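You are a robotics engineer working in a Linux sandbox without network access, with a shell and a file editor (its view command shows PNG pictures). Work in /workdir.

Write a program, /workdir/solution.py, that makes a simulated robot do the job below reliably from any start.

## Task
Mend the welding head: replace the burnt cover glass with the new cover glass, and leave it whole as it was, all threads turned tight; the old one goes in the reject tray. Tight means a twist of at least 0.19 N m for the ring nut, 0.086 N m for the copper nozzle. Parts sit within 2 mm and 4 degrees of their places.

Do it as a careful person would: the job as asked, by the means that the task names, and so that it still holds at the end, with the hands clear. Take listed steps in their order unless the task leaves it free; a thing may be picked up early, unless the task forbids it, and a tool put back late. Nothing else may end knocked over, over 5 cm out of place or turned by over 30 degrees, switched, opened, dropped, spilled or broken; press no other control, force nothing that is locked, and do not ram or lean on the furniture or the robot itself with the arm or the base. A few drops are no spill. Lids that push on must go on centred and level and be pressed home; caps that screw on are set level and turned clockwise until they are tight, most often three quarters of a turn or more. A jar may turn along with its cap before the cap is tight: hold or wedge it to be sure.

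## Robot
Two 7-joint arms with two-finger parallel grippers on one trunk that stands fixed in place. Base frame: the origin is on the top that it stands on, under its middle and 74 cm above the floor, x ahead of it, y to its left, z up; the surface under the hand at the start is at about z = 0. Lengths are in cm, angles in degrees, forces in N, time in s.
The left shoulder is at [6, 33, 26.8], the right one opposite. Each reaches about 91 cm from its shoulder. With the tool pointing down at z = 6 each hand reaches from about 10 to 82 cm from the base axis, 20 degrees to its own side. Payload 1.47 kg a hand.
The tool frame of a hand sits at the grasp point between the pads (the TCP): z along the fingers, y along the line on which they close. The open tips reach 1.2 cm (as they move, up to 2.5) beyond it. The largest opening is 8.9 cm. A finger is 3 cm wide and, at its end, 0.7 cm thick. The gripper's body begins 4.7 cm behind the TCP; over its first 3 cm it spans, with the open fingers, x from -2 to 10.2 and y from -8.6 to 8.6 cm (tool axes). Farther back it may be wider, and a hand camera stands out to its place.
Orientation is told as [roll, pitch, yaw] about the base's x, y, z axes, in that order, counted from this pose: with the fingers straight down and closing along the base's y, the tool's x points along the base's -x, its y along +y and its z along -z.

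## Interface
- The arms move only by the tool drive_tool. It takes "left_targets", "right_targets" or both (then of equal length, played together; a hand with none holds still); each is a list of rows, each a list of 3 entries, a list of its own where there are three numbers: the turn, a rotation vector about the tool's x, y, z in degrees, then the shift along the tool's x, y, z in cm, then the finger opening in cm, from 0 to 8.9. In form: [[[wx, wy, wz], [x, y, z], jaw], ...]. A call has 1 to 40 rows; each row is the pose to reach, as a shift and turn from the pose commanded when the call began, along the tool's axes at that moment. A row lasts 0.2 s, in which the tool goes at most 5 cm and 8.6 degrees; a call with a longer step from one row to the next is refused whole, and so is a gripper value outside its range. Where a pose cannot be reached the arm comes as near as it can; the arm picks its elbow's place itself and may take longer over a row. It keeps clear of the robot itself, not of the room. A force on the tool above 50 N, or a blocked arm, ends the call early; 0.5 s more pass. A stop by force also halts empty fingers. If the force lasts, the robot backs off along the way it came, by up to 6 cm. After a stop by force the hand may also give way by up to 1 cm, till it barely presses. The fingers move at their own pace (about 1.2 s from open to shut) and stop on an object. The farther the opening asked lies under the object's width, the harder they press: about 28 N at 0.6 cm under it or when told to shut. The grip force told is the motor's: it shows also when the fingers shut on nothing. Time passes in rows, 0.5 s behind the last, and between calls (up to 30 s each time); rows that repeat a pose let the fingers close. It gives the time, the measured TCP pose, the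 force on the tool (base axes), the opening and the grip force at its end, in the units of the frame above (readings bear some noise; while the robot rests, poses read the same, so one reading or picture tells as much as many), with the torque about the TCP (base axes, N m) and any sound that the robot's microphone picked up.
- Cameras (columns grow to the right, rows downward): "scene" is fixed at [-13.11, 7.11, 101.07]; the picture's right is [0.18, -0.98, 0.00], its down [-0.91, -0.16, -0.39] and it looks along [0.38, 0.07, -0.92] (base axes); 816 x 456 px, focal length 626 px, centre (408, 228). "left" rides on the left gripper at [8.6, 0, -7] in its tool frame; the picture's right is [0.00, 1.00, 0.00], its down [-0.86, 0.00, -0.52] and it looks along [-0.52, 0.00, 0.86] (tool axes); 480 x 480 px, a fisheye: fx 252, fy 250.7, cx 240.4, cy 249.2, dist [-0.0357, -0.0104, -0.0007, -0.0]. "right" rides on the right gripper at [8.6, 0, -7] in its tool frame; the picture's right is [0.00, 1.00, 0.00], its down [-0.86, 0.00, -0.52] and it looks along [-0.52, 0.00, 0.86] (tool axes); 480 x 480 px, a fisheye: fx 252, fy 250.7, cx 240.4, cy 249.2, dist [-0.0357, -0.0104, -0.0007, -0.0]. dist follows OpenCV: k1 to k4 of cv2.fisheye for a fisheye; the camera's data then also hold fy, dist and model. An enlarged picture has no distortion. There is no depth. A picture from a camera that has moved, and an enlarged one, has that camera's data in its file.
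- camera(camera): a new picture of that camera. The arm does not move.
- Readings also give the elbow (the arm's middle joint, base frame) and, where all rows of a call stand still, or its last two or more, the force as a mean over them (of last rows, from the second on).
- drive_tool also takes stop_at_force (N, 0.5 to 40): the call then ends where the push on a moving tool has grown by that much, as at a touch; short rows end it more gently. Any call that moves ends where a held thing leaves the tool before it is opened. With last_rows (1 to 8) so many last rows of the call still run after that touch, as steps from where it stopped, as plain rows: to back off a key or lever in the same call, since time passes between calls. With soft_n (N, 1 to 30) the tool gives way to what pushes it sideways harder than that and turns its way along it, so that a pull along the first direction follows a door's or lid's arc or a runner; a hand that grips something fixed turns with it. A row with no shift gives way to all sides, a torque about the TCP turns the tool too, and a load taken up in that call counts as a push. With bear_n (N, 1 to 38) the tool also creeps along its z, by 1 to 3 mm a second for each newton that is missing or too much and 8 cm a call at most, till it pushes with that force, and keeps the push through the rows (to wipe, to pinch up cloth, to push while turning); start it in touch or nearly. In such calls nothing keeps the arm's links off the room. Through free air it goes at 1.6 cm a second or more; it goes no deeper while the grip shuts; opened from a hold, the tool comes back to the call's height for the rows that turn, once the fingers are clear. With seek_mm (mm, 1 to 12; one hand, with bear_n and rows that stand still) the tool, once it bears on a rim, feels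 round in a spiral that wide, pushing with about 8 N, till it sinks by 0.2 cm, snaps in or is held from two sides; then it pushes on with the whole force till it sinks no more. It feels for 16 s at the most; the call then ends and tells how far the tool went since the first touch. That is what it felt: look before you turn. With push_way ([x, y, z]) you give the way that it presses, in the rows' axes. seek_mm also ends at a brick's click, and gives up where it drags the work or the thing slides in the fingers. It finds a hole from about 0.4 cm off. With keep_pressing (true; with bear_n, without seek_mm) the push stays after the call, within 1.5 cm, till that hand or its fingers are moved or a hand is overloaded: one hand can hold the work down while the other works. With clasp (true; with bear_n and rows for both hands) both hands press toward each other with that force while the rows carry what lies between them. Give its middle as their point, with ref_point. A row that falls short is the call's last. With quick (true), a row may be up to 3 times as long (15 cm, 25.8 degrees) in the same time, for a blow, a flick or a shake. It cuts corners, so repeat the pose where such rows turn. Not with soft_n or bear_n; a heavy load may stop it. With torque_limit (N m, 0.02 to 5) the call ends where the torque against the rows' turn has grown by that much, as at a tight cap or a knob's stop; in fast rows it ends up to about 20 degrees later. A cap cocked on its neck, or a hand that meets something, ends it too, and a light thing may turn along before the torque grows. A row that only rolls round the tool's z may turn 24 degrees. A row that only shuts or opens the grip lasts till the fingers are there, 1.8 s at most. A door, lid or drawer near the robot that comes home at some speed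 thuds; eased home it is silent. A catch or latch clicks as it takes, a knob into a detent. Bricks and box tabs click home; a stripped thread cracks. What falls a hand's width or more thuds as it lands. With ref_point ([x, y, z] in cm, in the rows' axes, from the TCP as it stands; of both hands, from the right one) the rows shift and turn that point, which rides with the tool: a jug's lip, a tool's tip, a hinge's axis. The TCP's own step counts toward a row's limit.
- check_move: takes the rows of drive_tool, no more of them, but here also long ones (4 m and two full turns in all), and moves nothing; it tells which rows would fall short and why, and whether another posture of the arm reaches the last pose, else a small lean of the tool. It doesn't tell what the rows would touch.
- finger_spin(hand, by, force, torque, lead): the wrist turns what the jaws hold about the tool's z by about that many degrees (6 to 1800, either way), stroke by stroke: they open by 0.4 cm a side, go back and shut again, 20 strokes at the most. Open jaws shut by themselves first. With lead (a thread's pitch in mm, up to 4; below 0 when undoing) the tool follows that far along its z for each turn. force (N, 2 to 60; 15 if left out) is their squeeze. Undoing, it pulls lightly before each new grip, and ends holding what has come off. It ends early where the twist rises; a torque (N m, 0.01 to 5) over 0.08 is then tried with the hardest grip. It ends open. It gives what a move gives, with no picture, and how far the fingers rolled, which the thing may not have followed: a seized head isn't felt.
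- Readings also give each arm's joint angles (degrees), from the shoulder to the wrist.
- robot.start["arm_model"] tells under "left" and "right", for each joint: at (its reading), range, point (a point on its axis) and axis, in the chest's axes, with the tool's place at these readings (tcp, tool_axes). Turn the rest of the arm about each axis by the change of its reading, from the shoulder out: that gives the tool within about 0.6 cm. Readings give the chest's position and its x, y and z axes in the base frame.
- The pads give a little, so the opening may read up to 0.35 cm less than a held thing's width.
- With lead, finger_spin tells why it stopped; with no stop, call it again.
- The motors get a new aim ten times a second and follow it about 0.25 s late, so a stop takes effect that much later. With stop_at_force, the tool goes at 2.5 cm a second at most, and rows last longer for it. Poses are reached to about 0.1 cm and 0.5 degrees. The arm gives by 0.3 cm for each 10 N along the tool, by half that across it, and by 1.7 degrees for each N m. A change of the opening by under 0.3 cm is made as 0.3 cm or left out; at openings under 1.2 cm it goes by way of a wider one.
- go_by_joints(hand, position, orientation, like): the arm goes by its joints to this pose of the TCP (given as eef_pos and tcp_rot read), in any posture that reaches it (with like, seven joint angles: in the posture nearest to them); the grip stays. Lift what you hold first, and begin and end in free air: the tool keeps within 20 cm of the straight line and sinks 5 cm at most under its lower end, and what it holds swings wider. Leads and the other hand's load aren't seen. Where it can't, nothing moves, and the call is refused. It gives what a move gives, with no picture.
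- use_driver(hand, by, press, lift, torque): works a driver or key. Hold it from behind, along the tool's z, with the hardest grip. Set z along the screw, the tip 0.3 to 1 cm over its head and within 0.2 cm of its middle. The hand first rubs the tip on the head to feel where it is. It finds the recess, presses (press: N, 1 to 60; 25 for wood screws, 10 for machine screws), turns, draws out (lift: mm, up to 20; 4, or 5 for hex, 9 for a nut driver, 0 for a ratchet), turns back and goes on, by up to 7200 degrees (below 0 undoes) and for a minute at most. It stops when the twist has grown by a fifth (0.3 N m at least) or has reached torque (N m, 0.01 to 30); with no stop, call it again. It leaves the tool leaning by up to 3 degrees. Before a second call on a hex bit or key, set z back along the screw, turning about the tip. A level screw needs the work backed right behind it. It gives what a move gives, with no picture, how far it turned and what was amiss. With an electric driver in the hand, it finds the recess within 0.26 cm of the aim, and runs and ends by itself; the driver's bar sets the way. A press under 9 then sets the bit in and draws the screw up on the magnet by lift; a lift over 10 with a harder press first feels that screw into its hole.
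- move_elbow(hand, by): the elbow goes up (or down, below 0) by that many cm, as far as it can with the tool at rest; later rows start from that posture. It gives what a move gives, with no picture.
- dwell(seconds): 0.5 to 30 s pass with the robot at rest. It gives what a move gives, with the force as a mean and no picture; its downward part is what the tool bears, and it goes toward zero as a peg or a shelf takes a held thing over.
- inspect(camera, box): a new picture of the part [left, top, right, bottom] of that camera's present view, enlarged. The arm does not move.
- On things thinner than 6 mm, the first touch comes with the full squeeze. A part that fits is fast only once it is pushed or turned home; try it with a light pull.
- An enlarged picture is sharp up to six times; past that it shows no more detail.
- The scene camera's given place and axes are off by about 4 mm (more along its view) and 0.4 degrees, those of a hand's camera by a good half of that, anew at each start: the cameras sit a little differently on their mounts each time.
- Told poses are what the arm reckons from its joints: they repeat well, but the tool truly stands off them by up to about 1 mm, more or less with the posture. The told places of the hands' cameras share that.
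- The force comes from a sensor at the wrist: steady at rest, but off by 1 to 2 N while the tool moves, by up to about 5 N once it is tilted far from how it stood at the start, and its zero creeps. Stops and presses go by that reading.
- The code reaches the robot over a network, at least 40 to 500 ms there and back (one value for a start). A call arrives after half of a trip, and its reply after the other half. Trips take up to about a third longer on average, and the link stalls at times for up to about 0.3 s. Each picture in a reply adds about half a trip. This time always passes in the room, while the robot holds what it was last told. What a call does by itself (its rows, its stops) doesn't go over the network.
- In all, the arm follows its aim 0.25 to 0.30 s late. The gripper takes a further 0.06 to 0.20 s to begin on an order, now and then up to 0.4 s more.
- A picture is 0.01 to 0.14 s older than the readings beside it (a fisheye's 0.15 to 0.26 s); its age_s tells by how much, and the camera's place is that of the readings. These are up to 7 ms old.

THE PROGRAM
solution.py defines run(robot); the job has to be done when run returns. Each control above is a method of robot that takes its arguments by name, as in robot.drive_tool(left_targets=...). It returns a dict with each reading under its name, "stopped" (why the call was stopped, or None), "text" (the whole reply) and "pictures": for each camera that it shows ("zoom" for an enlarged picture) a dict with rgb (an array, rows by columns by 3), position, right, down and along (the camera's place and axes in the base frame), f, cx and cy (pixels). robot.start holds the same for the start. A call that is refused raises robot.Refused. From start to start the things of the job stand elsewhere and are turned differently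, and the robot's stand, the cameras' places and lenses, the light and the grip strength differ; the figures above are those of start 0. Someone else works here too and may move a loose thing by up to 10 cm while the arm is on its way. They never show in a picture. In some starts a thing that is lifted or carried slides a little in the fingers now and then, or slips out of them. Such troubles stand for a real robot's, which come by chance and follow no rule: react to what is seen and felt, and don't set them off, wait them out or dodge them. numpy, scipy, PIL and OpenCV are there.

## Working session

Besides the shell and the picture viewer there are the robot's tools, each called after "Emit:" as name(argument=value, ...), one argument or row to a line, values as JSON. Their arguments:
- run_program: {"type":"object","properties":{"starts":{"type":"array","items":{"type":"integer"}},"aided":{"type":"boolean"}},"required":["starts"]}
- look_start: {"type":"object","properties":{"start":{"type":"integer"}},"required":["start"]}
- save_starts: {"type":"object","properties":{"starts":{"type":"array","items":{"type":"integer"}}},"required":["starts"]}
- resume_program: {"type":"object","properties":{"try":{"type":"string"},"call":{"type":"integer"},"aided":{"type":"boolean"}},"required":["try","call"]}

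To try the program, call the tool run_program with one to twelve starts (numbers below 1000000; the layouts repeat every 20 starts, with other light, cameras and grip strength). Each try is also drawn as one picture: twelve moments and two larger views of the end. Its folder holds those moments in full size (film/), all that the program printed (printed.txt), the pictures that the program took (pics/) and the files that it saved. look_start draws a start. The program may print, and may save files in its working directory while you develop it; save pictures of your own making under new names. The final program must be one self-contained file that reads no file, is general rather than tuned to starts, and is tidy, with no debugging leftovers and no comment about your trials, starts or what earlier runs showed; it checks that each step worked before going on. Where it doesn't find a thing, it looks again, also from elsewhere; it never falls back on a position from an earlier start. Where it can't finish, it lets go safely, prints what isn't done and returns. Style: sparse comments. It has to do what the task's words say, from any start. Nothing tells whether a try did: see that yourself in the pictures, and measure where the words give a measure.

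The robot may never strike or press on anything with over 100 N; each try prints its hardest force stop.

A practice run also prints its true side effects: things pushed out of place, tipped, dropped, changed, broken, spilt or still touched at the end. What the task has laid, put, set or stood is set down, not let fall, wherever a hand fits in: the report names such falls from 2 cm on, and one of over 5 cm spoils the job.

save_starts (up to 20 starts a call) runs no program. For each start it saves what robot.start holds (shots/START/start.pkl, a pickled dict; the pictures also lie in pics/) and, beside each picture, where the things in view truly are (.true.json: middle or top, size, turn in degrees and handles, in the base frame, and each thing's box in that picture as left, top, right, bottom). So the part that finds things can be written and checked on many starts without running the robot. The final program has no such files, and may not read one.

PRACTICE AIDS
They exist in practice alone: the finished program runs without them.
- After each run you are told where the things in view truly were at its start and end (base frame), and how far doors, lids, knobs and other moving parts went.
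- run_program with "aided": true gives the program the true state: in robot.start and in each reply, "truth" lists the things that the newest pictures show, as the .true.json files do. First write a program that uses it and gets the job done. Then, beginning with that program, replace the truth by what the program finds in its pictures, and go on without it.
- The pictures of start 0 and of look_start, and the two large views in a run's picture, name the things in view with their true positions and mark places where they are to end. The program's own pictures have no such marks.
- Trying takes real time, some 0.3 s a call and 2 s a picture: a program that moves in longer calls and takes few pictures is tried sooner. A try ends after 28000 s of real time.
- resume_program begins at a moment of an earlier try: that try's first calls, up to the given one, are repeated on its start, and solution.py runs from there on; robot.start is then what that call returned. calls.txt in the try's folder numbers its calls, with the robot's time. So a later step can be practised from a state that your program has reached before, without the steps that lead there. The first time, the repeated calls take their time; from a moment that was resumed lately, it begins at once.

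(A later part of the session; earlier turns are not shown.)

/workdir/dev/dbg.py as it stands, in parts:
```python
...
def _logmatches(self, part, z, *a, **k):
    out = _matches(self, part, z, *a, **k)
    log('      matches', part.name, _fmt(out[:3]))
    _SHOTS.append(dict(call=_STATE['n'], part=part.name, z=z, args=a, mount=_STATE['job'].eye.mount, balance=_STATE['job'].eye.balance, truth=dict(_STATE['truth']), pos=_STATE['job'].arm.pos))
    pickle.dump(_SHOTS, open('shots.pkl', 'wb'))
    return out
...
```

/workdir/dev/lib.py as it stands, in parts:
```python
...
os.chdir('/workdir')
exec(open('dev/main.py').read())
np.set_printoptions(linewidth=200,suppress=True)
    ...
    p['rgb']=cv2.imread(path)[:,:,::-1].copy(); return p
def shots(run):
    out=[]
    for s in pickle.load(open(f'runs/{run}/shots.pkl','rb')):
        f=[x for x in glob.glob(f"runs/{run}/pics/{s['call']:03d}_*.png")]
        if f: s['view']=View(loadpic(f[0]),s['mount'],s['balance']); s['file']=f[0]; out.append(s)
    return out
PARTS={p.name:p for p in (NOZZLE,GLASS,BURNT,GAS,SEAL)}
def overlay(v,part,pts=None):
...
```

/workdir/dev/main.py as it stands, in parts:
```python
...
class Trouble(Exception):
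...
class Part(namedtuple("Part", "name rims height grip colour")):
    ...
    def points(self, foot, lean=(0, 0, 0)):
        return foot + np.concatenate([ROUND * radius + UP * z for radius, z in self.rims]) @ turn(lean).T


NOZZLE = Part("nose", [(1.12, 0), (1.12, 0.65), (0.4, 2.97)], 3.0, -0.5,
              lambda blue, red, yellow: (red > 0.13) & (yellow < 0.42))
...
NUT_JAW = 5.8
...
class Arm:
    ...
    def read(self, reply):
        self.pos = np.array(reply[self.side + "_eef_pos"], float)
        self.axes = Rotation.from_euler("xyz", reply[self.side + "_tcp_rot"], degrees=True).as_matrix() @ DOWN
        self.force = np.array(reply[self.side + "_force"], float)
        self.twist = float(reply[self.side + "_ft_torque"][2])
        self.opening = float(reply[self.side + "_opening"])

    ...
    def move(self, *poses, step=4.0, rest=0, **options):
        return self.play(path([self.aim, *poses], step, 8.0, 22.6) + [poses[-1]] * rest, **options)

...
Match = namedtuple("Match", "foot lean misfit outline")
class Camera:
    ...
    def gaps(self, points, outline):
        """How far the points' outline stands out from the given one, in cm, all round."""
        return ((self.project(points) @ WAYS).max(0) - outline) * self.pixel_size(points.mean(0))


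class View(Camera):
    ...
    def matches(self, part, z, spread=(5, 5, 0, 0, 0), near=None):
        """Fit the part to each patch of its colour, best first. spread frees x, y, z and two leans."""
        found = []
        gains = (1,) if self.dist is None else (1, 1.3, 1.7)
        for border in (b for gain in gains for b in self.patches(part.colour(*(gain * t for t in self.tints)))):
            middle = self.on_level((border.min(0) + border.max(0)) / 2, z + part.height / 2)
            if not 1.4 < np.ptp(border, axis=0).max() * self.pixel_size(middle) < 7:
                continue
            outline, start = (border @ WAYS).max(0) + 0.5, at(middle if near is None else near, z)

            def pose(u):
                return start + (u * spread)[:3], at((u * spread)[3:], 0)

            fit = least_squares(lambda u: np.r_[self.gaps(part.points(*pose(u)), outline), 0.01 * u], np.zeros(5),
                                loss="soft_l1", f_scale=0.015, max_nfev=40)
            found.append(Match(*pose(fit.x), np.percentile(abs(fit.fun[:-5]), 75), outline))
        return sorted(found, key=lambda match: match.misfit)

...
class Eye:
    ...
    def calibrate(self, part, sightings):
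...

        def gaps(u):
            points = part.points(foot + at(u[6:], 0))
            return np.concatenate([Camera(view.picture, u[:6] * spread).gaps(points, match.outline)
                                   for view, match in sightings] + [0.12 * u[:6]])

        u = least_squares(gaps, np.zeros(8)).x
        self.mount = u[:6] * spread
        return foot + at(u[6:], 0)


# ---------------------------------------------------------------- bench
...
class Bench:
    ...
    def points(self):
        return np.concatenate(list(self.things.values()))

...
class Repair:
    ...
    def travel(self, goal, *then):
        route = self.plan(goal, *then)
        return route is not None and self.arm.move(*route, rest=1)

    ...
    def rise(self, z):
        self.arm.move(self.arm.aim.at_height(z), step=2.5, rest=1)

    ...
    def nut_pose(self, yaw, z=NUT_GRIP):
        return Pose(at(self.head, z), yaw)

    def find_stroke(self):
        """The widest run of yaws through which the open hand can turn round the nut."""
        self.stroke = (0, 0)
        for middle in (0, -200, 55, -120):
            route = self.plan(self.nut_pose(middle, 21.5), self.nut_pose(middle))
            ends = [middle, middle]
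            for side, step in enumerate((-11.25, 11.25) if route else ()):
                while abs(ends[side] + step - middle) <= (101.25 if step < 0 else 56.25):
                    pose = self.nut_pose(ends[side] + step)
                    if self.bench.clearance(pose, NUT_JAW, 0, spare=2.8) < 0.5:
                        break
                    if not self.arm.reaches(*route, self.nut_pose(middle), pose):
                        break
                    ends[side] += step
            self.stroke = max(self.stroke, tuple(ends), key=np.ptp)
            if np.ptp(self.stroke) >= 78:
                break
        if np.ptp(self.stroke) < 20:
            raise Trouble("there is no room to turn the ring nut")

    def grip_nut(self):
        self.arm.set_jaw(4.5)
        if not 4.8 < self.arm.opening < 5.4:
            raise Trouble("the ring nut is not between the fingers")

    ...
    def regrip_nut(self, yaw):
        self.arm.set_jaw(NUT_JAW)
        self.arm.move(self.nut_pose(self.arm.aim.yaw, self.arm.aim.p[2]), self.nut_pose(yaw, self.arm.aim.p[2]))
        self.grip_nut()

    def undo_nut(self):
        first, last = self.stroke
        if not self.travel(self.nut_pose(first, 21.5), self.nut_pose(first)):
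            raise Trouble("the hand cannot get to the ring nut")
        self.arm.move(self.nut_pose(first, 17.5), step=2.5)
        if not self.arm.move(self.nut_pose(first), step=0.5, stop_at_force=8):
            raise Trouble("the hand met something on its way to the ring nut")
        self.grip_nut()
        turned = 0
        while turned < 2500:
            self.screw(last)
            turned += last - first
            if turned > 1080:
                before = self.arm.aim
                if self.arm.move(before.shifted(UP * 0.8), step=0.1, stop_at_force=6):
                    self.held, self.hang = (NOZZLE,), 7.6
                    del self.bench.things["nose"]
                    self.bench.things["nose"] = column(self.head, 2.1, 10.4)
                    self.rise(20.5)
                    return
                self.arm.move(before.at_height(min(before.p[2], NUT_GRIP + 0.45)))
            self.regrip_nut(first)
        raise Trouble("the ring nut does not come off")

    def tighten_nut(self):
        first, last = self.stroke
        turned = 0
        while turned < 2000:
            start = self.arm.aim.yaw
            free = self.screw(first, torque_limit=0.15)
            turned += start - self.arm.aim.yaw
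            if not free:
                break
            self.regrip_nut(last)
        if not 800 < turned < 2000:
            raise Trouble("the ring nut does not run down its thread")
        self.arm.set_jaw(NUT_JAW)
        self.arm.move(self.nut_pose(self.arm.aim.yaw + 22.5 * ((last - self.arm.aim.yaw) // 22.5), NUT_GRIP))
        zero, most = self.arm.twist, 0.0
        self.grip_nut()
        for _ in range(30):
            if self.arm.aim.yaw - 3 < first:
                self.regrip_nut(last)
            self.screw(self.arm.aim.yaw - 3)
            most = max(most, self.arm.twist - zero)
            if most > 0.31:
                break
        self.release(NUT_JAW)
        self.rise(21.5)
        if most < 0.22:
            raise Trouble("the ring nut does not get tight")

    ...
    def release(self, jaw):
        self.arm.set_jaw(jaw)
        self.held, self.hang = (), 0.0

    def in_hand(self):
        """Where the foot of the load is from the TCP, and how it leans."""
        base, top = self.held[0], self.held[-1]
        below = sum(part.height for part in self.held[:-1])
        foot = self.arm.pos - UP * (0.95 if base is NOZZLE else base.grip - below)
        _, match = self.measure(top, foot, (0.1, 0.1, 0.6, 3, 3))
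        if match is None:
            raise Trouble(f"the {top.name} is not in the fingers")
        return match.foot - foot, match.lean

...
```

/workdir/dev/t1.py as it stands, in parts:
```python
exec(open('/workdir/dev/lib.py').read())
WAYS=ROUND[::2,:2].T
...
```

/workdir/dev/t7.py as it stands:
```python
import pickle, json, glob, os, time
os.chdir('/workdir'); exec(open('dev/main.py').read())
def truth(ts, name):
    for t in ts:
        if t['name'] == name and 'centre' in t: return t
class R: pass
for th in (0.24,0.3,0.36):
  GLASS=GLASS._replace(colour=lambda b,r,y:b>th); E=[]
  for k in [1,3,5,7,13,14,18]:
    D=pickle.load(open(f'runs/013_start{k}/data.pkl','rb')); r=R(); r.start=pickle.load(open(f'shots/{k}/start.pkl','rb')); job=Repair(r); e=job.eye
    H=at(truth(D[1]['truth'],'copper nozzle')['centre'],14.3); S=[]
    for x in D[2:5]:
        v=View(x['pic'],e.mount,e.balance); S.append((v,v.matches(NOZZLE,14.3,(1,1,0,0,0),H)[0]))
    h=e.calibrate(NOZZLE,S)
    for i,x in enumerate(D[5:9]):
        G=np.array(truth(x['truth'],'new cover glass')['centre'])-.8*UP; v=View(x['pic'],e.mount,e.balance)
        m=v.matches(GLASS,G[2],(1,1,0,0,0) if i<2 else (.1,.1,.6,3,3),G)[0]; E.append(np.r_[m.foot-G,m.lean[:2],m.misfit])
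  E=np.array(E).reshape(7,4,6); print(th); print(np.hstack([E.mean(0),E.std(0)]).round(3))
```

View /tmp/a.png

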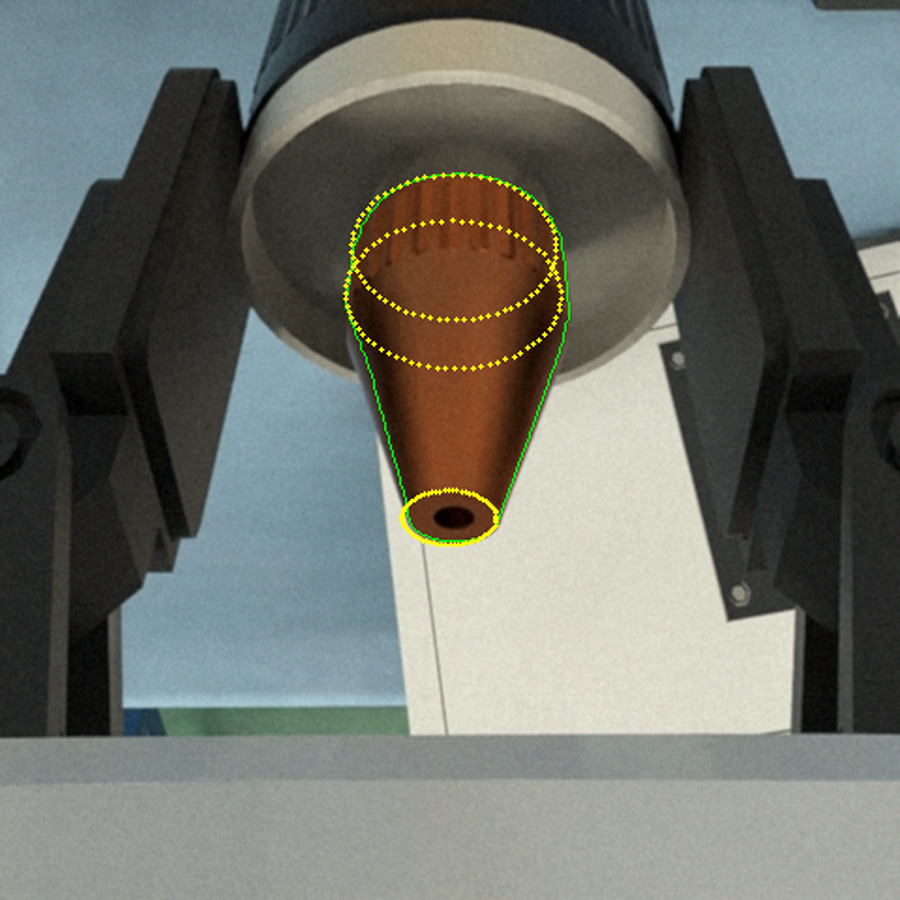

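```bash
cd /workdir && python3 - <<'E'
s=open('dev/main.py').read()
a=s.index("            fit = least_squares(lambda u: np.r_[self.gaps"); b=s.index("        return sorted(found, key=lambda match: match.misfit)")
s=s[:a]+'''            def gaps(u):
                return self.gaps(part.points(*pose(u)), outline)

            def strain(u):
                gap = gaps(u)
                return np.r_[gap / (1 + (gap / 0.03) ** 2) ** 0.25, 0.03 * u]

            u = least_squares(strain, np.zeros(5), max_nfev=40).x
            found.append(Match(*pose(u), np.percentile(abs(gaps(u)), 75), outline))
'''+s[b:]
s=s.replace("[(1.12, 0), (1.12, 0.65), (0.4, 2.97)]","[(1.11, 0), (1.11, 0.8), (0.39, 2.97)]")
s=s.replace("(0.95 if base is NOZZLE","(0.83 if base is NOZZLE").replace("(0.1, 0.1, 0.6, 3, 3))","(0.1, 0.1, 0.6, *[0.7 if top is NOZZLE else 3] * 2))")
s=s.replace("""            self.stroke = max(self.stroke, tuple(ends), key=np.ptp)""","""            self.stroke = max(self.stroke, (ends[0], middle, ends[1]), key=np.ptp)""").replace("self.stroke = (0, 0)\n","self.stroke = (0, 0, 0)\n")
s=s.replace("""        first, last = self.stroke
        if not self.travel(self.nut_pose(first, 21.5), self.nut_pose(first)):
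            raise Trouble("the hand cannot get to the ring nut")
        self.arm.move(self.nut_pose(first, 17.5), step=2.5)
        if not self.arm.move(self.nut_pose(first), step=0.5, stop_at_force=8):
            raise Trouble("the hand met something on its way to the ring nut")
        self.grip_nut()
""","""        first, middle, last = self.stroke
        if not self.travel(self.nut_pose(middle, 21.5), self.nut_pose(middle)):
            raise Trouble("the hand cannot get to the ring nut")
        self.arm.move(self.nut_pose(middle, 17.5), step=2.5)
        if not self.arm.move(self.nut_pose(middle), step=0.5, stop_at_force=8):
            raise Trouble("the hand met something on its way to the ring nut")
        self.regrip_nut(first)
""")
s=s.replace("""                    del self.bench.things["nose"]
""","""                    self.arm.move(self.nut_pose(middle, self.arm.aim.p[2]))
""")
s=s.replace("""        first, last = self.stroke
        turned = 0""","""        first, middle, last = self.stroke
        turned = 0""")
s=s.replace("""        self.release(NUT_JAW)
        self.rise(21.5)""","""        self.release(NUT_JAW)
        self.arm.move(self.nut_pose(middle))
        self.rise(21.5)""")
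open('dev/main.py','w').write(s)
d=open('dev/dbg.py').read()
d=d.replace("""    _SHOTS.append(dict(call""","""    pic = dict(self.picture, rgb=cv2.imencode('.png', self.picture['rgb'])[1])
    _SHOTS[:] = [dict(pic=pic, out=[tuple(m) for m in out], call""").replace("pos=_STATE['job'].arm.pos))","pos=_STATE['job'].arm.pos)]").replace("pickle.dump(_SHOTS, open('shots.pkl', 'wb'))","with open('shots.pkl', 'ab') as f: pickle.dump(_SHOTS[0], f)")
open('dev/dbg.py','w').write(d)
l=open('dev/lib.py').read()
a=l.index('def shots(run)'); b=l.index('PARTS=')
l=l[:a]+'''def shots(run):
    out=[]; f=open(f'runs/{run}/shots.pkl','rb')
    while True:
        try: s=pickle.load(f)
        except EOFError: return out
        s['view']=View(dict(s['pic'],rgb=cv2.imdecode(s['pic']['rgb'],1)),s['mount'],s['balance']); out.append(s)
'''+l[b:]
open('dev/lib.py','w').write(l)
E
python3 dev/t6.py | grep -c "tray \["; python3 dev/t7.py | tail -8; cat dev/main.py dev/dbg.py > solution.py
```

```text
27
[[-0.02  -0.005  0.     0.     0.     0.015  0.071  0.055  0.     0.
   0.     0.003]
 [-0.053 -0.013  0.     0.     0.     0.012  0.057  0.068  0.     0.
   0.     0.002]
 [ 0.016 -0.028 -0.048  0.229  0.585  0.01   0.066  0.049  0.045  0.312
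   0.166  0.002]
 [ 0.015 -0.005 -0.055  0.101  0.408  0.011  0.045  0.049  0.05   0.256
   0.205  0.002]]
```

Emit:
run_program(
  starts=[2,14,18,3],
  aided=true,
)

```text
start 2: the program ran to its end; ended at 262 s after 182 calls; force stops 0; side effects: none; picture: runs/016_start2/film.png
truly, at the start (base frame, cm): new cover glass middle [12.1, 0.9, 0.8], turned 85.0 degrees; nose cone middle [27.0, 25.0, 11.4], turned -90.0 degrees; spatter shield middle [27.0, 25.0, 13.9], turned -90.0 degrees; ring nut middle [27.0, 25.0, 9.0], turned -90.0 degrees; copper nozzle middle [27.0, 25.0, 15.8], turned -90.0 degrees; reject tray top [21.6, 7.5, 0.4], turned -84.0 degrees; leaflet middle [51.1, 30.2, 13.3], turned -71.0 degrees; reject tray middle [21.6, 7.5, 1.3], turned -84.0 degrees
truly, at the end (base frame, cm): new cover glass middle [27.0, 25.0, 7.7], turned -95.0 degrees; nose cone middle [27.1, 25.0, 11.4], turned -90.0 degrees; spatter shield middle [27.1, 25.0, 13.9], turned -90.0 degrees; ring nut middle [27.0, 25.0, 9.0], turned -117.0 degrees; copper nozzle middle [27.1, 25.0, 15.8], turned -90.0 degrees; burnt cover glass middle [21.6, 7.4, 1.2], turned -90.0 degrees; reject tray top [21.6, 7.5, 0.4], turned -84.0 degrees; leaflet middle [51.1, 30.2, 13.3], turned -71.0 degrees; reject tray middle [21.6, 7.5, 1.3], turned -84.0 degrees
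t 261.8 calls 182

start 14: the program ran to its end; ended at 151 s after 105 calls; force stops 0; side effects: head ring is still touched; head seal is still touched; picture: runs/016_start14/film.png
truly, at the start (base frame, cm): new cover glass middle [4.6, 10.3, 0.8], turned 76.0 degrees; nose cone middle [12.0, 20.0, 11.4], turned -90.0 degrees; spatter shield middle [12.0, 20.0, 13.9], turned -90.0 degrees; ring nut middle [12.0, 20.0, 9.0], turned -90.0 degrees; copper nozzle middle [12.0, 20.0, 15.8], turned -90.0 degrees; reject tray top [12.6, 0.5, 0.4], turned -90.0 degrees; leaflet middle [38.3, 17.9, 13.3], turned -94.0 degrees; bench bin middle [43.0, 78.0, 4.3], turned -93.0 degrees; bench bin middle [43.0, 62.0, 4.3], turned -90.0 degrees
truly, at the end (base frame, cm): new cover glass middle [4.6, 10.3, 0.8], turned 76.0 degrees; gas ring middle [5.0, 10.1, 2.4], turned 163.0 degrees; seal ring middle [5.0, 10.0, 3.4], turned 163.0 degrees; nose cone middle [18.1, -11.9, 3.8], turned 94.0 degrees; spatter shield middle [18.1, -11.9, 6.3], turned 94.0 degrees; ring nut middle [18.1, -11.8, 2.3], turned 138.0 degrees; copper nozzle middle [18.1, -11.9, 8.1], turned 94.0 degrees; burnt cover glass middle [12.0, 20.0, 7.7], turned -91.0 degrees; reject tray top [12.6, 0.5, 0.4], turned -90.0 degrees; reject tray middle [12.6, 0.5, 1.3], turned -90.0 degrees; leaflet middle [38.3, 17.9, 13.3], turned -94.0 degrees
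Not done: the gas ring does not go down
t 150.7 calls 105

start 18: the program ran to its end; ended at 363 s after 228 calls; force stops 0; side effects: none; picture: runs/016_start18/film.png
truly, at the start (base frame, cm): new cover glass middle [3.5, -7.9, 0.8], turned -82.0 degrees; nose cone middle [17.0, 20.0, 11.4], turned -90.0 degrees; spatter shield middle [17.0, 20.0, 13.9], turned -90.0 degrees; ring nut middle [17.0, 20.0, 9.0], turned -90.0 degrees; copper nozzle middle [17.0, 20.0, 15.8], turned -90.0 degrees; reject tray top [27.8, -10.0, 0.4], turned -79.0 degrees; leaflet middle [41.2, 27.2, 13.3], turned -80.0 degrees; bench bin middle [48.0, 62.0, 4.3], turned -90.0 degrees; reject tray middle [27.8, -10.0, 1.3], turned -79.0 degrees
truly, at the end (base frame, cm): nose cone middle [17.0, 20.0, 11.4], turned -90.0 degrees; spatter shield middle [17.0, 20.0, 13.9], turned -90.0 degrees; ring nut middle [17.0, 20.0, 9.0], turned -117.0 degrees; copper nozzle middle [17.0, 20.0, 15.8], turned -90.0 degrees; burnt cover glass middle [28.0, -10.0, 1.2], turned -99.0 degrees; reject tray top [27.8, -9.9, 0.4], turned -79.0 degrees; leaflet middle [41.2, 27.2, 13.3], turned -80.0 degrees; reject tray middle [27.8, -9.9, 1.3], turned -79.0 degrees
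t 362.5 calls 228

start 3: the program ran to its end; ended at 178 s after 124 calls; force stops 0; side effects: head glass is still touched; head ring is still touched; head seal is still touched; picture: runs/016_start3/film.png
truly, at the start (base frame, cm): new cover glass middle [32.3, -8.3, 0.8], turned -50.0 degrees; nose cone middle [27.0, 10.0, 11.4], turned -90.0 degrees; spatter shield middle [27.0, 10.0, 13.9], turned -90.0 degrees; ring nut middle [27.0, 10.0, 9.0], turned -90.0 degrees; copper nozzle middle [27.0, 10.0, 15.8], turned -90.0 degrees; reject tray top [13.9, 3.6, 0.4], turned 126.0 degrees; leaflet middle [53.7, 14.1, 13.3], turned -103.0 degrees
truly, at the end (base frame, cm): new cover glass middle [27.0, 10.0, 8.3], turned -51.0 degrees; gas ring middle [27.0, 10.0, 9.3], turned -104.0 degrees; seal ring middle [27.0, 10.0, 10.3], turned -104.0 degrees; nose cone middle [19.1, -11.9, 3.8], turned -91.0 degrees; spatter shield middle [19.1, -11.9, 6.3], turned -91.0 degrees; ring nut middle [19.1, -11.9, 2.3], turned -124.0 degrees; copper nozzle middle [19.1, -11.9, 8.1], turned -91.0 degrees; burnt cover glass middle [13.7, 3.5, 1.2], turned -75.0 degrees; reject tray top [14.0, 3.6, 0.4], turned 126.0 degrees; reject tray middle [14.0, 3.6, 1.3], turned 126.0 degrees; leaflet middle [53.7, 14.1, 13.3], turned -103.0 degrees
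Not done: the new glass does not go down
t 177.8 calls 124
```

```bash
cd /workdir && f(){ grep -v "matches\|> measure\|inspect\|\* spatter\|\* copper\|\* reject" runs/$1/log.txt | cut -c1-190 | sed 's/stopped in row/STOP/; s/(right hand).*asked.*//; s/ rpy=/ /' ; }; f 016_start14 | tail -42; echo ======; f 016_start3 | tail -42
```

```text
        * ring nut [18.1, -11.8, 3.6] tilt 0 yaw 138.0
    [88] t=124.0 n=10 p=[18.22, -11.81, 6.12] [0.0, 0.2, 2.1] F=[0.2, 0.0, 0.2] T=0.01 o=5.2 g=16.2 STOP 8 
        * ring nut [18.1, -11.8, 2.3] tilt 0 yaw 138.0
< touch_down  = 0.02
    [89] t=125.4 n=1 p=[18.21, -11.81, 6.12] [0.0, 0.2, 2.1] F=[-0.1, 0.0, 0.1] T=0.01 o=6.16 g=0.1 
    [90] t=127.1 n=5 p=[18.19, -11.84, 14.0] [0.0, 0.2, 2.1] F=[-0.2, 0.0, -0.1] T=0.0 o=6.16 g=0.1 
    [91] t=128.5 n=1 p=[18.19, -11.84, 13.99] [0.0, 0.2, 2.1] F=[-0.1, 0.0, -0.1] T=0.0 o=4.16 g=0.0 
> hover ([12.04 19.97 14.3 ], 10.30, 16.50)
    [93] t=132.9 n=13 p=[12.04, 19.99, 16.51] [0.0, 0.0, 17.1] F=[0.0, 0.1, 0.0] T=0.0 o=4.16 g=0.0 
        * gas ring [12.1, 20.0, 8.7] tilt 0 yaw -92.0
        * seal ring [12.1, 20.0, 9.7] tilt 0 yaw -93.0
        * burnt cover glass [12.0, 20.0, 7.7] tilt 0 yaw -92.0
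< measure  = (view, Match([12.09 19.9   9.5 ], lean [0. 0.], misfit 0.013))
> pick ((gas ring, seal ring), [12.04 19.97  8.5 ])
    [95] t=134.2 n=1 p=[12.11, 19.94, 14.61] [0.0, 0.1, 17.1] F=[-0.3, 0.3, -0.1] T=-0.01 o=4.16 g=0.0 
    [96] t=136.3 n=7 p=[12.05, 19.95, 11.13] [0.0, 0.1, 17.1] F=[0.0, 0.2, -0.1] T=0.01 o=4.16 g=0.0 
    [97] t=138.4 n=1 p=[12.06, 19.97, 11.15] [0.0, 0.0, 17.1] F=[0.0, 0.3, 0.1] T=0.01 o=2.96 g=16.0 
    [98] t=140.0 n=4 p=[12.06, 20.01, 16.56] [0.0, 0.0, 17.1] F=[-0.1, 0.1, -0.6] T=0.0 o=2.96 g=15.5 
        * gas ring [12.1, 20.0, 14.1] tilt 0 yaw -92.0
        * seal ring [12.1, 20.0, 15.1] tilt 0 yaw -92.0
> close_in (new glass, [4.77 9.96 0.  ], 3.42, 10)
> hover ([4.77 9.96 0.  ], 3.42, 10)
    [100] t=144.4 n=17 p=[5.2, 9.65, 10.04] [0.1, 0.0, -87.6] F=[0.0, 0.2, -0.5] T=0.01 o=2.96 g=15.6 
        * gas ring [5.2, 9.6, 7.6] tilt 0 yaw 163.0
        * seal ring [5.2, 9.6, 8.6] tilt 0 yaw 163.0
< measure  = (view, Match([ 4.64 10.27  0.  ], lean [0. 0.], misfit 0.013))
< close_in  = [ 4.64 10.27  0.  ]
> set_down ([ 4.64 10.27  1.6 ], 4.20)
    [102] t=145.9 n=2 p=[5.04, 10.02, 9.96] [0.1, 0.0, -87.9] F=[-0.1, 0.1, -0.7] T=0.0 o=2.96 g=15.8 
        * gas ring [5.0, 10.0, 7.5] tilt 0 yaw 163.0
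> in_hand ()
        * seal ring [5.0, 10.0, 8.5] tilt 0 yaw 163.0
< measure  = (view, Match([ 5.02 10.02  8.23], lean [1.9 2.1], misfit 0.018))
< in_hand  = ([-0.02  0.   -0.13], [1.92 2.09 0.  ])
> touch_down (4.33)
    [104] t=148.8 n=3 p=[5.12, 9.98, 5.63] [0.1, 0.0, -87.9] F=[-0.2, 0.1, -0.5] T=0.01 o=2.96 g=16.4 
        * gas ring [5.1, 10.0, 3.2] tilt 0 yaw 163.0
        * seal ring [5.1, 10.0, 4.2] tilt 0 yaw 163.0
    [105] t=150.7 n=10 p=[5.04, 10.08, 4.86] [0.1, 0.0, -87.9] F=[0.0, -0.1, 0.2] T=-0.01 o=2.96 g=15.5 STOP 6 (right hand): the force on the tool changed by as much as was ask
        * gas ring [5.0, 10.1, 2.4] tilt 0 yaw 163.0
        * seal ring [5.0, 10.0, 3.4] tilt 0 yaw 163.0
< touch_down  = 0.53
======
        * burnt cover glass [13.7, 3.5, 2.7] tilt 0 yaw -75.0
    [108] t=157.4 n=10 p=[13.78, 3.49, 3.78] [0.0, -0.1, 0.1] F=[-0.1, -0.4, 0.1] T=0.01 o=2.88 g=16.3 STOP 10 (right hand): the force on the tool changed by as much as was ask
        * burnt cover glass [13.8, 3.6, 1.2] tilt 0 yaw -75.0
< touch_down  = -0.22
    [109] t=159.2 n=1 p=[13.75, 3.36, 3.78] [0.0, -0.1, 0.1] F=[0.2, -0.4, -0.3] T=0.01 o=4.17 g=0.1 
        * burnt cover glass [13.7, 3.5, 1.2] tilt 0 yaw -75.0
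    [110] t=160.7 n=4 p=[13.76, 3.37, 9.98] [0.0, 0.0, 0.0] F=[0.2, -0.2, -0.5] T=0.0 o=4.17 g=0.0 
< measure  = (view, None)
> close_in (seal ring, [32.13 -8.32  2.6 ], 3.42, 10)
> hover ([32.13 -8.32  2.6 ], 3.42, 10)
    [113] t=163.2 n=7 p=[32.14, -8.37, 10.01] [0.0, 0.2, -14.8] F=[0.3, -0.2, -0.7] T=0.01 o=4.17 g=0.0 
< measure  = (view, Match([32.08 -8.3   2.6 ], lean [0. 0.], misfit 0.022))
< close_in  = [32.08 -8.3   2.6 ]
> pick ((new glass, gas ring, seal ring), [32.08 -8.3   0.  ])
    [115] t=164.8 n=3 p=[32.09, -8.33, 6.91] [-0.1, 0.2, -14.8] F=[0.5, -0.1, -0.2] T=0.01 o=4.17 g=0.0 
    [116] t=166.9 n=7 p=[32.15, -8.29, 3.4] [0.0, 0.2, -14.8] F=[0.2, -0.3, -0.3] T=0.01 o=4.17 g=0.1 
    [117] t=169.0 n=1 p=[32.15, -8.28, 3.41] [0.0, 0.2, -14.8] F=[-0.2, -0.5, -0.1] T=0.01 o=3.0 g=16.1 
    [118] t=170.5 n=4 p=[32.06, -8.3, 10.0] [0.0, 0.2, -14.8] F=[0.3, -0.1, -1.0] T=0.01 o=2.97 g=16.5 
        * new cover glass [32.1, -8.2, 7.4] tilt 0 yaw -51.0
        * gas ring [32.1, -8.2, 8.4] tilt 0 yaw -104.0
        * seal ring [32.1, -8.2, 9.4] tilt 0 yaw -104.0
> hover ([26.96  9.91 14.3 ], 10.32, 13.50)
        * seal ring [32.1, -8.2, 9.3] tilt 0 yaw -104.0
    [120] t=173.2 n=9 p=[27.01, 9.91, 13.47] [0.0, 0.1, -14.8] F=[0.3, 0.1, -1.2] T=0.01 o=2.97 g=16.4 
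        * new cover glass [27.1, 10.0, 10.9] tilt 0 yaw -51.0
        * gas ring [27.0, 10.0, 11.9] tilt 0 yaw -104.0
        * seal ring [27.0, 10.0, 12.8] tilt 0 yaw -104.0
> set_down ([26.96  9.91  6.9 ], 4.20)
    [121] t=174.3 n=2 p=[27.02, 9.88, 13.48] [0.0, 0.1, -14.8] F=[0.4, 0.2, -1.2] T=0.01 o=2.97 g=16.1 
> in_hand ()
< measure  = (view, Match([27.02  9.91 12.59], lean [0.5 0.6], misfit 0.022))
< in_hand  = ([-0.    0.03 -0.07], [0.45 0.58 0.  ])
> touch_down (10.39)
    [123] t=176.0 n=2 p=[26.98, 9.93, 11.63] [-0.1, 0.1, -14.8] F=[-0.1, 0.1, -0.9] T=0.01 o=2.97 g=16.5 
        * new cover glass [27.0, 10.0, 9.0] tilt 0 yaw -51.0
        * gas ring [27.0, 10.0, 10.0] tilt 0 yaw -104.0
        * seal ring [27.0, 10.0, 11.0] tilt 0 yaw -104.0
    [124] t=177.8 n=10 p=[26.98, 9.96, 10.9] [-0.1, 0.2, -14.8] F=[0.1, 0.0, -1.0] T=0.01 o=2.97 g=16.4 STOP 6 (right hand): the force on the tool changed by as much as was ask
        * new cover glass [27.0, 10.0, 8.3] tilt 0 yaw -51.0
        * gas ring [27.0, 10.0, 9.3] tilt 0 yaw -104.0
        * seal ring [27.0, 10.0, 10.2] tilt 0 yaw -104.0
< touch_down  = 0.51
```

```bash
cd /workdir && grep "t=" runs/016_start14/log.txt | cut -c1-175 | sed -n '6,16p;50,62p'; grep -h "stopped" runs/016_start3/log.txt | head -1; grep -h "commanded pose" -r runs/0{09,11,12}*/printed.txt | head -2 | cut -c100-420;  grep "t=" runs/016_start18/log.txt | cut -c1-135 | tail -16
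```

```text
    [15] t=17.5 n=5 p=[12.67, 17.14, 21.49] rpy=[0.0, 0.1, 55.0] F=[0.1, 0.1, 0.0] T=0.0 o=5.8 g=0.1 
    [32] t=24.3 n=12 p=[22.01, 14.03, 21.76] rpy=[0.3, 0.0, -115.2] F=[0.2, 0.1, -0.3] T=0.01 o=5.8 g=0.0 
    [33] t=26.9 n=9 p=[12.02, 19.98, 21.45] rpy=[-0.1, 0.2, 159.9] F=[0.2, 0.1, 0.0] T=0.0 o=5.8 g=0.0 
    [34] t=28.0 n=2 p=[12.08, 19.96, 17.45] rpy=[-0.1, 0.2, 159.9] F=[0.2, 0.1, 0.3] T=0.01 o=5.8 g=0.1 
    [35] t=30.8 n=10 p=[12.09, 20.01, 12.87] rpy=[-0.1, 0.2, 159.9] F=[0.2, 0.1, 0.0] T=-0.01 o=5.8 g=0.1 
    [36] t=33.1 n=5 p=[12.08, 19.98, 12.96] rpy=[-0.1, -0.3, 61.0] F=[0.1, 0.2, -0.2] T=0.0 o=5.8 g=0.1 
    [37] t=35.1 n=1 p=[12.04, 20.0, 12.94] rpy=[-0.1, -0.3, 61.0] F=[-0.1, 0.4, 0.0] T=-0.01 o=5.16 g=15.8 
    [38] t=36.8 n=5 p=[11.95, 19.99, 12.96] rpy=[-0.2, -0.2, 162.3] F=[-2.4, 0.4, 0.3] T=0.02 o=5.2 g=16.9 
    [39] t=38.2 n=1 p=[12.11, 19.96, 12.96] rpy=[-0.1, -0.2, 162.3] F=[0.1, 0.1, -0.3] T=0.01 o=5.76 g=0.1 
    [40] t=40.0 n=5 p=[12.1, 19.99, 13.01] rpy=[0.1, -0.3, 60.8] F=[0.2, 0.2, -0.1] T=0.0 o=5.76 g=0.1 
    [41] t=41.9 n=1 p=[12.06, 19.97, 12.96] rpy=[0.1, -0.2, 60.9] F=[0.1, 0.1, 0.0] T=-0.01 o=5.12 g=15.9 
    [75] t=99.8 n=1 p=[12.1, 19.95, 13.27] rpy=[-0.1, 0.0, 162.0] F=[-0.1, 0.0, -0.3] T=0.0 o=5.76 g=0.0 
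    [76] t=101.7 n=5 p=[12.07, 19.99, 13.29] rpy=[-0.2, -0.3, 60.8] F=[0.0, 0.1, -0.3] T=0.0 o=5.76 g=0.0 
    [77] t=103.6 n=1 p=[12.05, 20.0, 13.29] rpy=[-0.1, -0.3, 60.7] F=[0.0, 0.0, -0.2] T=0.01 o=5.2 g=16.0 
    [78] t=105.3 n=5 p=[12.05, 19.97, 13.35] rpy=[-0.1, 0.2, 162.3] F=[-0.7, 0.5, 0.1] T=0.0 o=5.2 g=16.1 
    [79] t=107.7 n=8 p=[12.04, 19.96, 14.19] rpy=[-0.1, 0.2, 162.1] F=[-0.1, 0.2, -1.2] T=0.01 o=5.2 g=16.1 
    [80] t=108.7 n=1 p=[12.05, 19.95, 14.16] rpy=[-0.1, 0.2, 162.1] F=[0.0, 0.1, -1.1] T=0.01 o=5.2 g=15.7 
    [81] t=110.2 n=4 p=[12.1, 19.97, 20.48] rpy=[-0.1, 0.2, 162.1] F=[-0.1, 0.2, -2.8] T=0.0 o=5.2 g=16.5 
    [83] t=115.4 n=21 p=[17.23, -6.7, 20.02] rpy=[0.2, 0.1, -30.1] F=[-0.2, 0.3, -2.7] T=-0.01 o=5.2 g=16.2 
    [84] t=117.6 n=7 p=[18.12, -11.85, 11.97] rpy=[0.1, 0.2, 2.1] F=[-0.1, 0.0, -2.5] T=0.0 o=5.2 g=16.0 
    [85] t=118.7 n=2 p=[18.14, -11.84, 11.97] rpy=[0.0, 0.2, 2.0] F=[-0.1, 0.0, -2.4] T=0.0 o=5.2 g=16.2 
    [87] t=121.7 n=4 p=[18.19, -11.86, 7.42] rpy=[0.0, 0.2, 2.1] F=[-0.3, 0.1, -1.7] T=0.0 o=5.2 g=15.9 
    [88] t=124.0 n=10 p=[18.22, -11.81, 6.12] rpy=[0.0, 0.2, 2.1] F=[0.2, 0.0, 0.2] T=0.01 o=5.2 g=16.2 stopped in row 8 (right hand): the force on the tool changed by as much
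    [89] t=125.4 n=1 p=[18.21, -11.81, 6.12] rpy=[0.0, 0.2, 2.1] F=[-0.1, 0.0, 0.1] T=0.01 o=6.16 g=0.1 
    [71] t=95.0 n=10 p=[19.07, -11.96, 6.1] rpy=[0.0, 0.1, -0.1] F=[0.0, 0.1, 0.5] T=0.0 o=5.07 g=16.7 stopped in row 9 (right hand): the force on the tool changed by as much as was asked; the commanded pose now lies on the row's line, as far along as the tool got
 0.05] o=5.11 g=26.7 stop=stopped in row 5 (right hand): the force on the tool changed by as much as was asked; the commanded pose now lies on the row's line, as far along as the tool got
nded pose now lies on the row's line, as far along as the tool got
    [212] t=338.5 n=4 p=[17.04, 20.04, 12.91] rpy=[-0.1, -0.2, 56.4] F=[1.1, 0.1, -0.4] T=-0.01 o=5.76 g=0.1 
    [213] t=340.7 n=1 p=[16.99, 19.98, 12.9] rpy=[-0.1, 0.0, 56.1] F=[1.4, -2.8, 0.6] T=0.01 o=5.2 g=27.0 
    [214] t=342.4 n=4 p=[16.99, 20.02, 12.87] rpy=[-0.1, 0.0, -22.4] F=[1.6, 0.1, -0.3] T=0.03 o=5.2 g=27.1 
    [215] t=344.1 n=1 p=[16.96, 20.03, 12.87] rpy=[-0.1, 0.0, -22.5] F=[0.8, 0.1, -0.2] T=-0.01 o=5.76 g=0.1 
    [216] t=345.8 n=4 p=[17.0, 20.0, 12.88] rpy=[-0.2, -0.2, 56.5] F=[0.6, -0.1, -0.3] T=-0.01 o=5.76 g=0.0 
    [217] t=347.8 n=1 p=[17.0, 19.98, 12.86] rpy=[-0.2, -0.1, 56.3] F=[0.8, -0.2, -0.3] T=-0.01 o=5.08 g=27.9 
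    [218] t=349.1 n=4 p=[16.98, 19.98, 12.82] rpy=[-0.2, -0.1, 34.1] F=[0.0, 0.3, -0.4] T=-0.26 o=5.08 g=27.7 stopped in row 3 (right h
    [219] t=350.5 n=1 p=[16.98, 19.99, 12.83] rpy=[-0.2, -0.1, 34.7] F=[0.6, 0.1, -0.3] T=-0.01 o=5.76 g=0.1 
    [220] t=351.5 n=1 p=[16.97, 19.97, 12.93] rpy=[-0.2, -0.1, 34.7] F=[0.5, 0.0, -0.3] T=-0.01 o=5.76 g=0.0 
    [221] t=353.5 n=1 p=[16.97, 19.97, 12.93] rpy=[-0.2, -0.1, 34.6] F=[0.5, 0.0, -0.2] T=-0.02 o=5.12 g=27.4 
    [222] t=354.5 n=1 p=[16.97, 19.97, 12.93] rpy=[-0.2, -0.1, 32.3] F=[0.9, -0.2, -0.5] T=0.28 o=5.08 g=27.6 
    [223] t=355.6 n=1 p=[16.97, 19.97, 12.93] rpy=[-0.2, -0.1, 29.3] F=[1.0, -0.3, -0.4] T=0.32 o=5.08 g=27.3 
    [224] t=356.8 n=1 p=[16.97, 19.97, 12.93] rpy=[-0.2, -0.1, 28.8] F=[0.8, -0.2, -0.3] T=0.0 o=5.76 g=0.2 
    [225] t=358.4 n=4 p=[16.95, 19.97, 12.9] rpy=[-0.2, 0.0, 0.5] F=[0.7, 0.0, -0.2] T=0.0 o=5.76 g=0.1 
    [226] t=360.2 n=5 p=[17.02, 19.99, 21.57] rpy=[0.1, 0.0, 0.6] F=[0.7, 0.0, -0.4] T=-0.01 o=5.76 g=0.0 
    [228] t=362.5 n=5 p=[16.98, 19.96, 30.02] rpy=[0.0, 0.0, 0.6] F=[0.7, 0.2, -0.3] T=-0.02 o=5.76 g=0.0 
```

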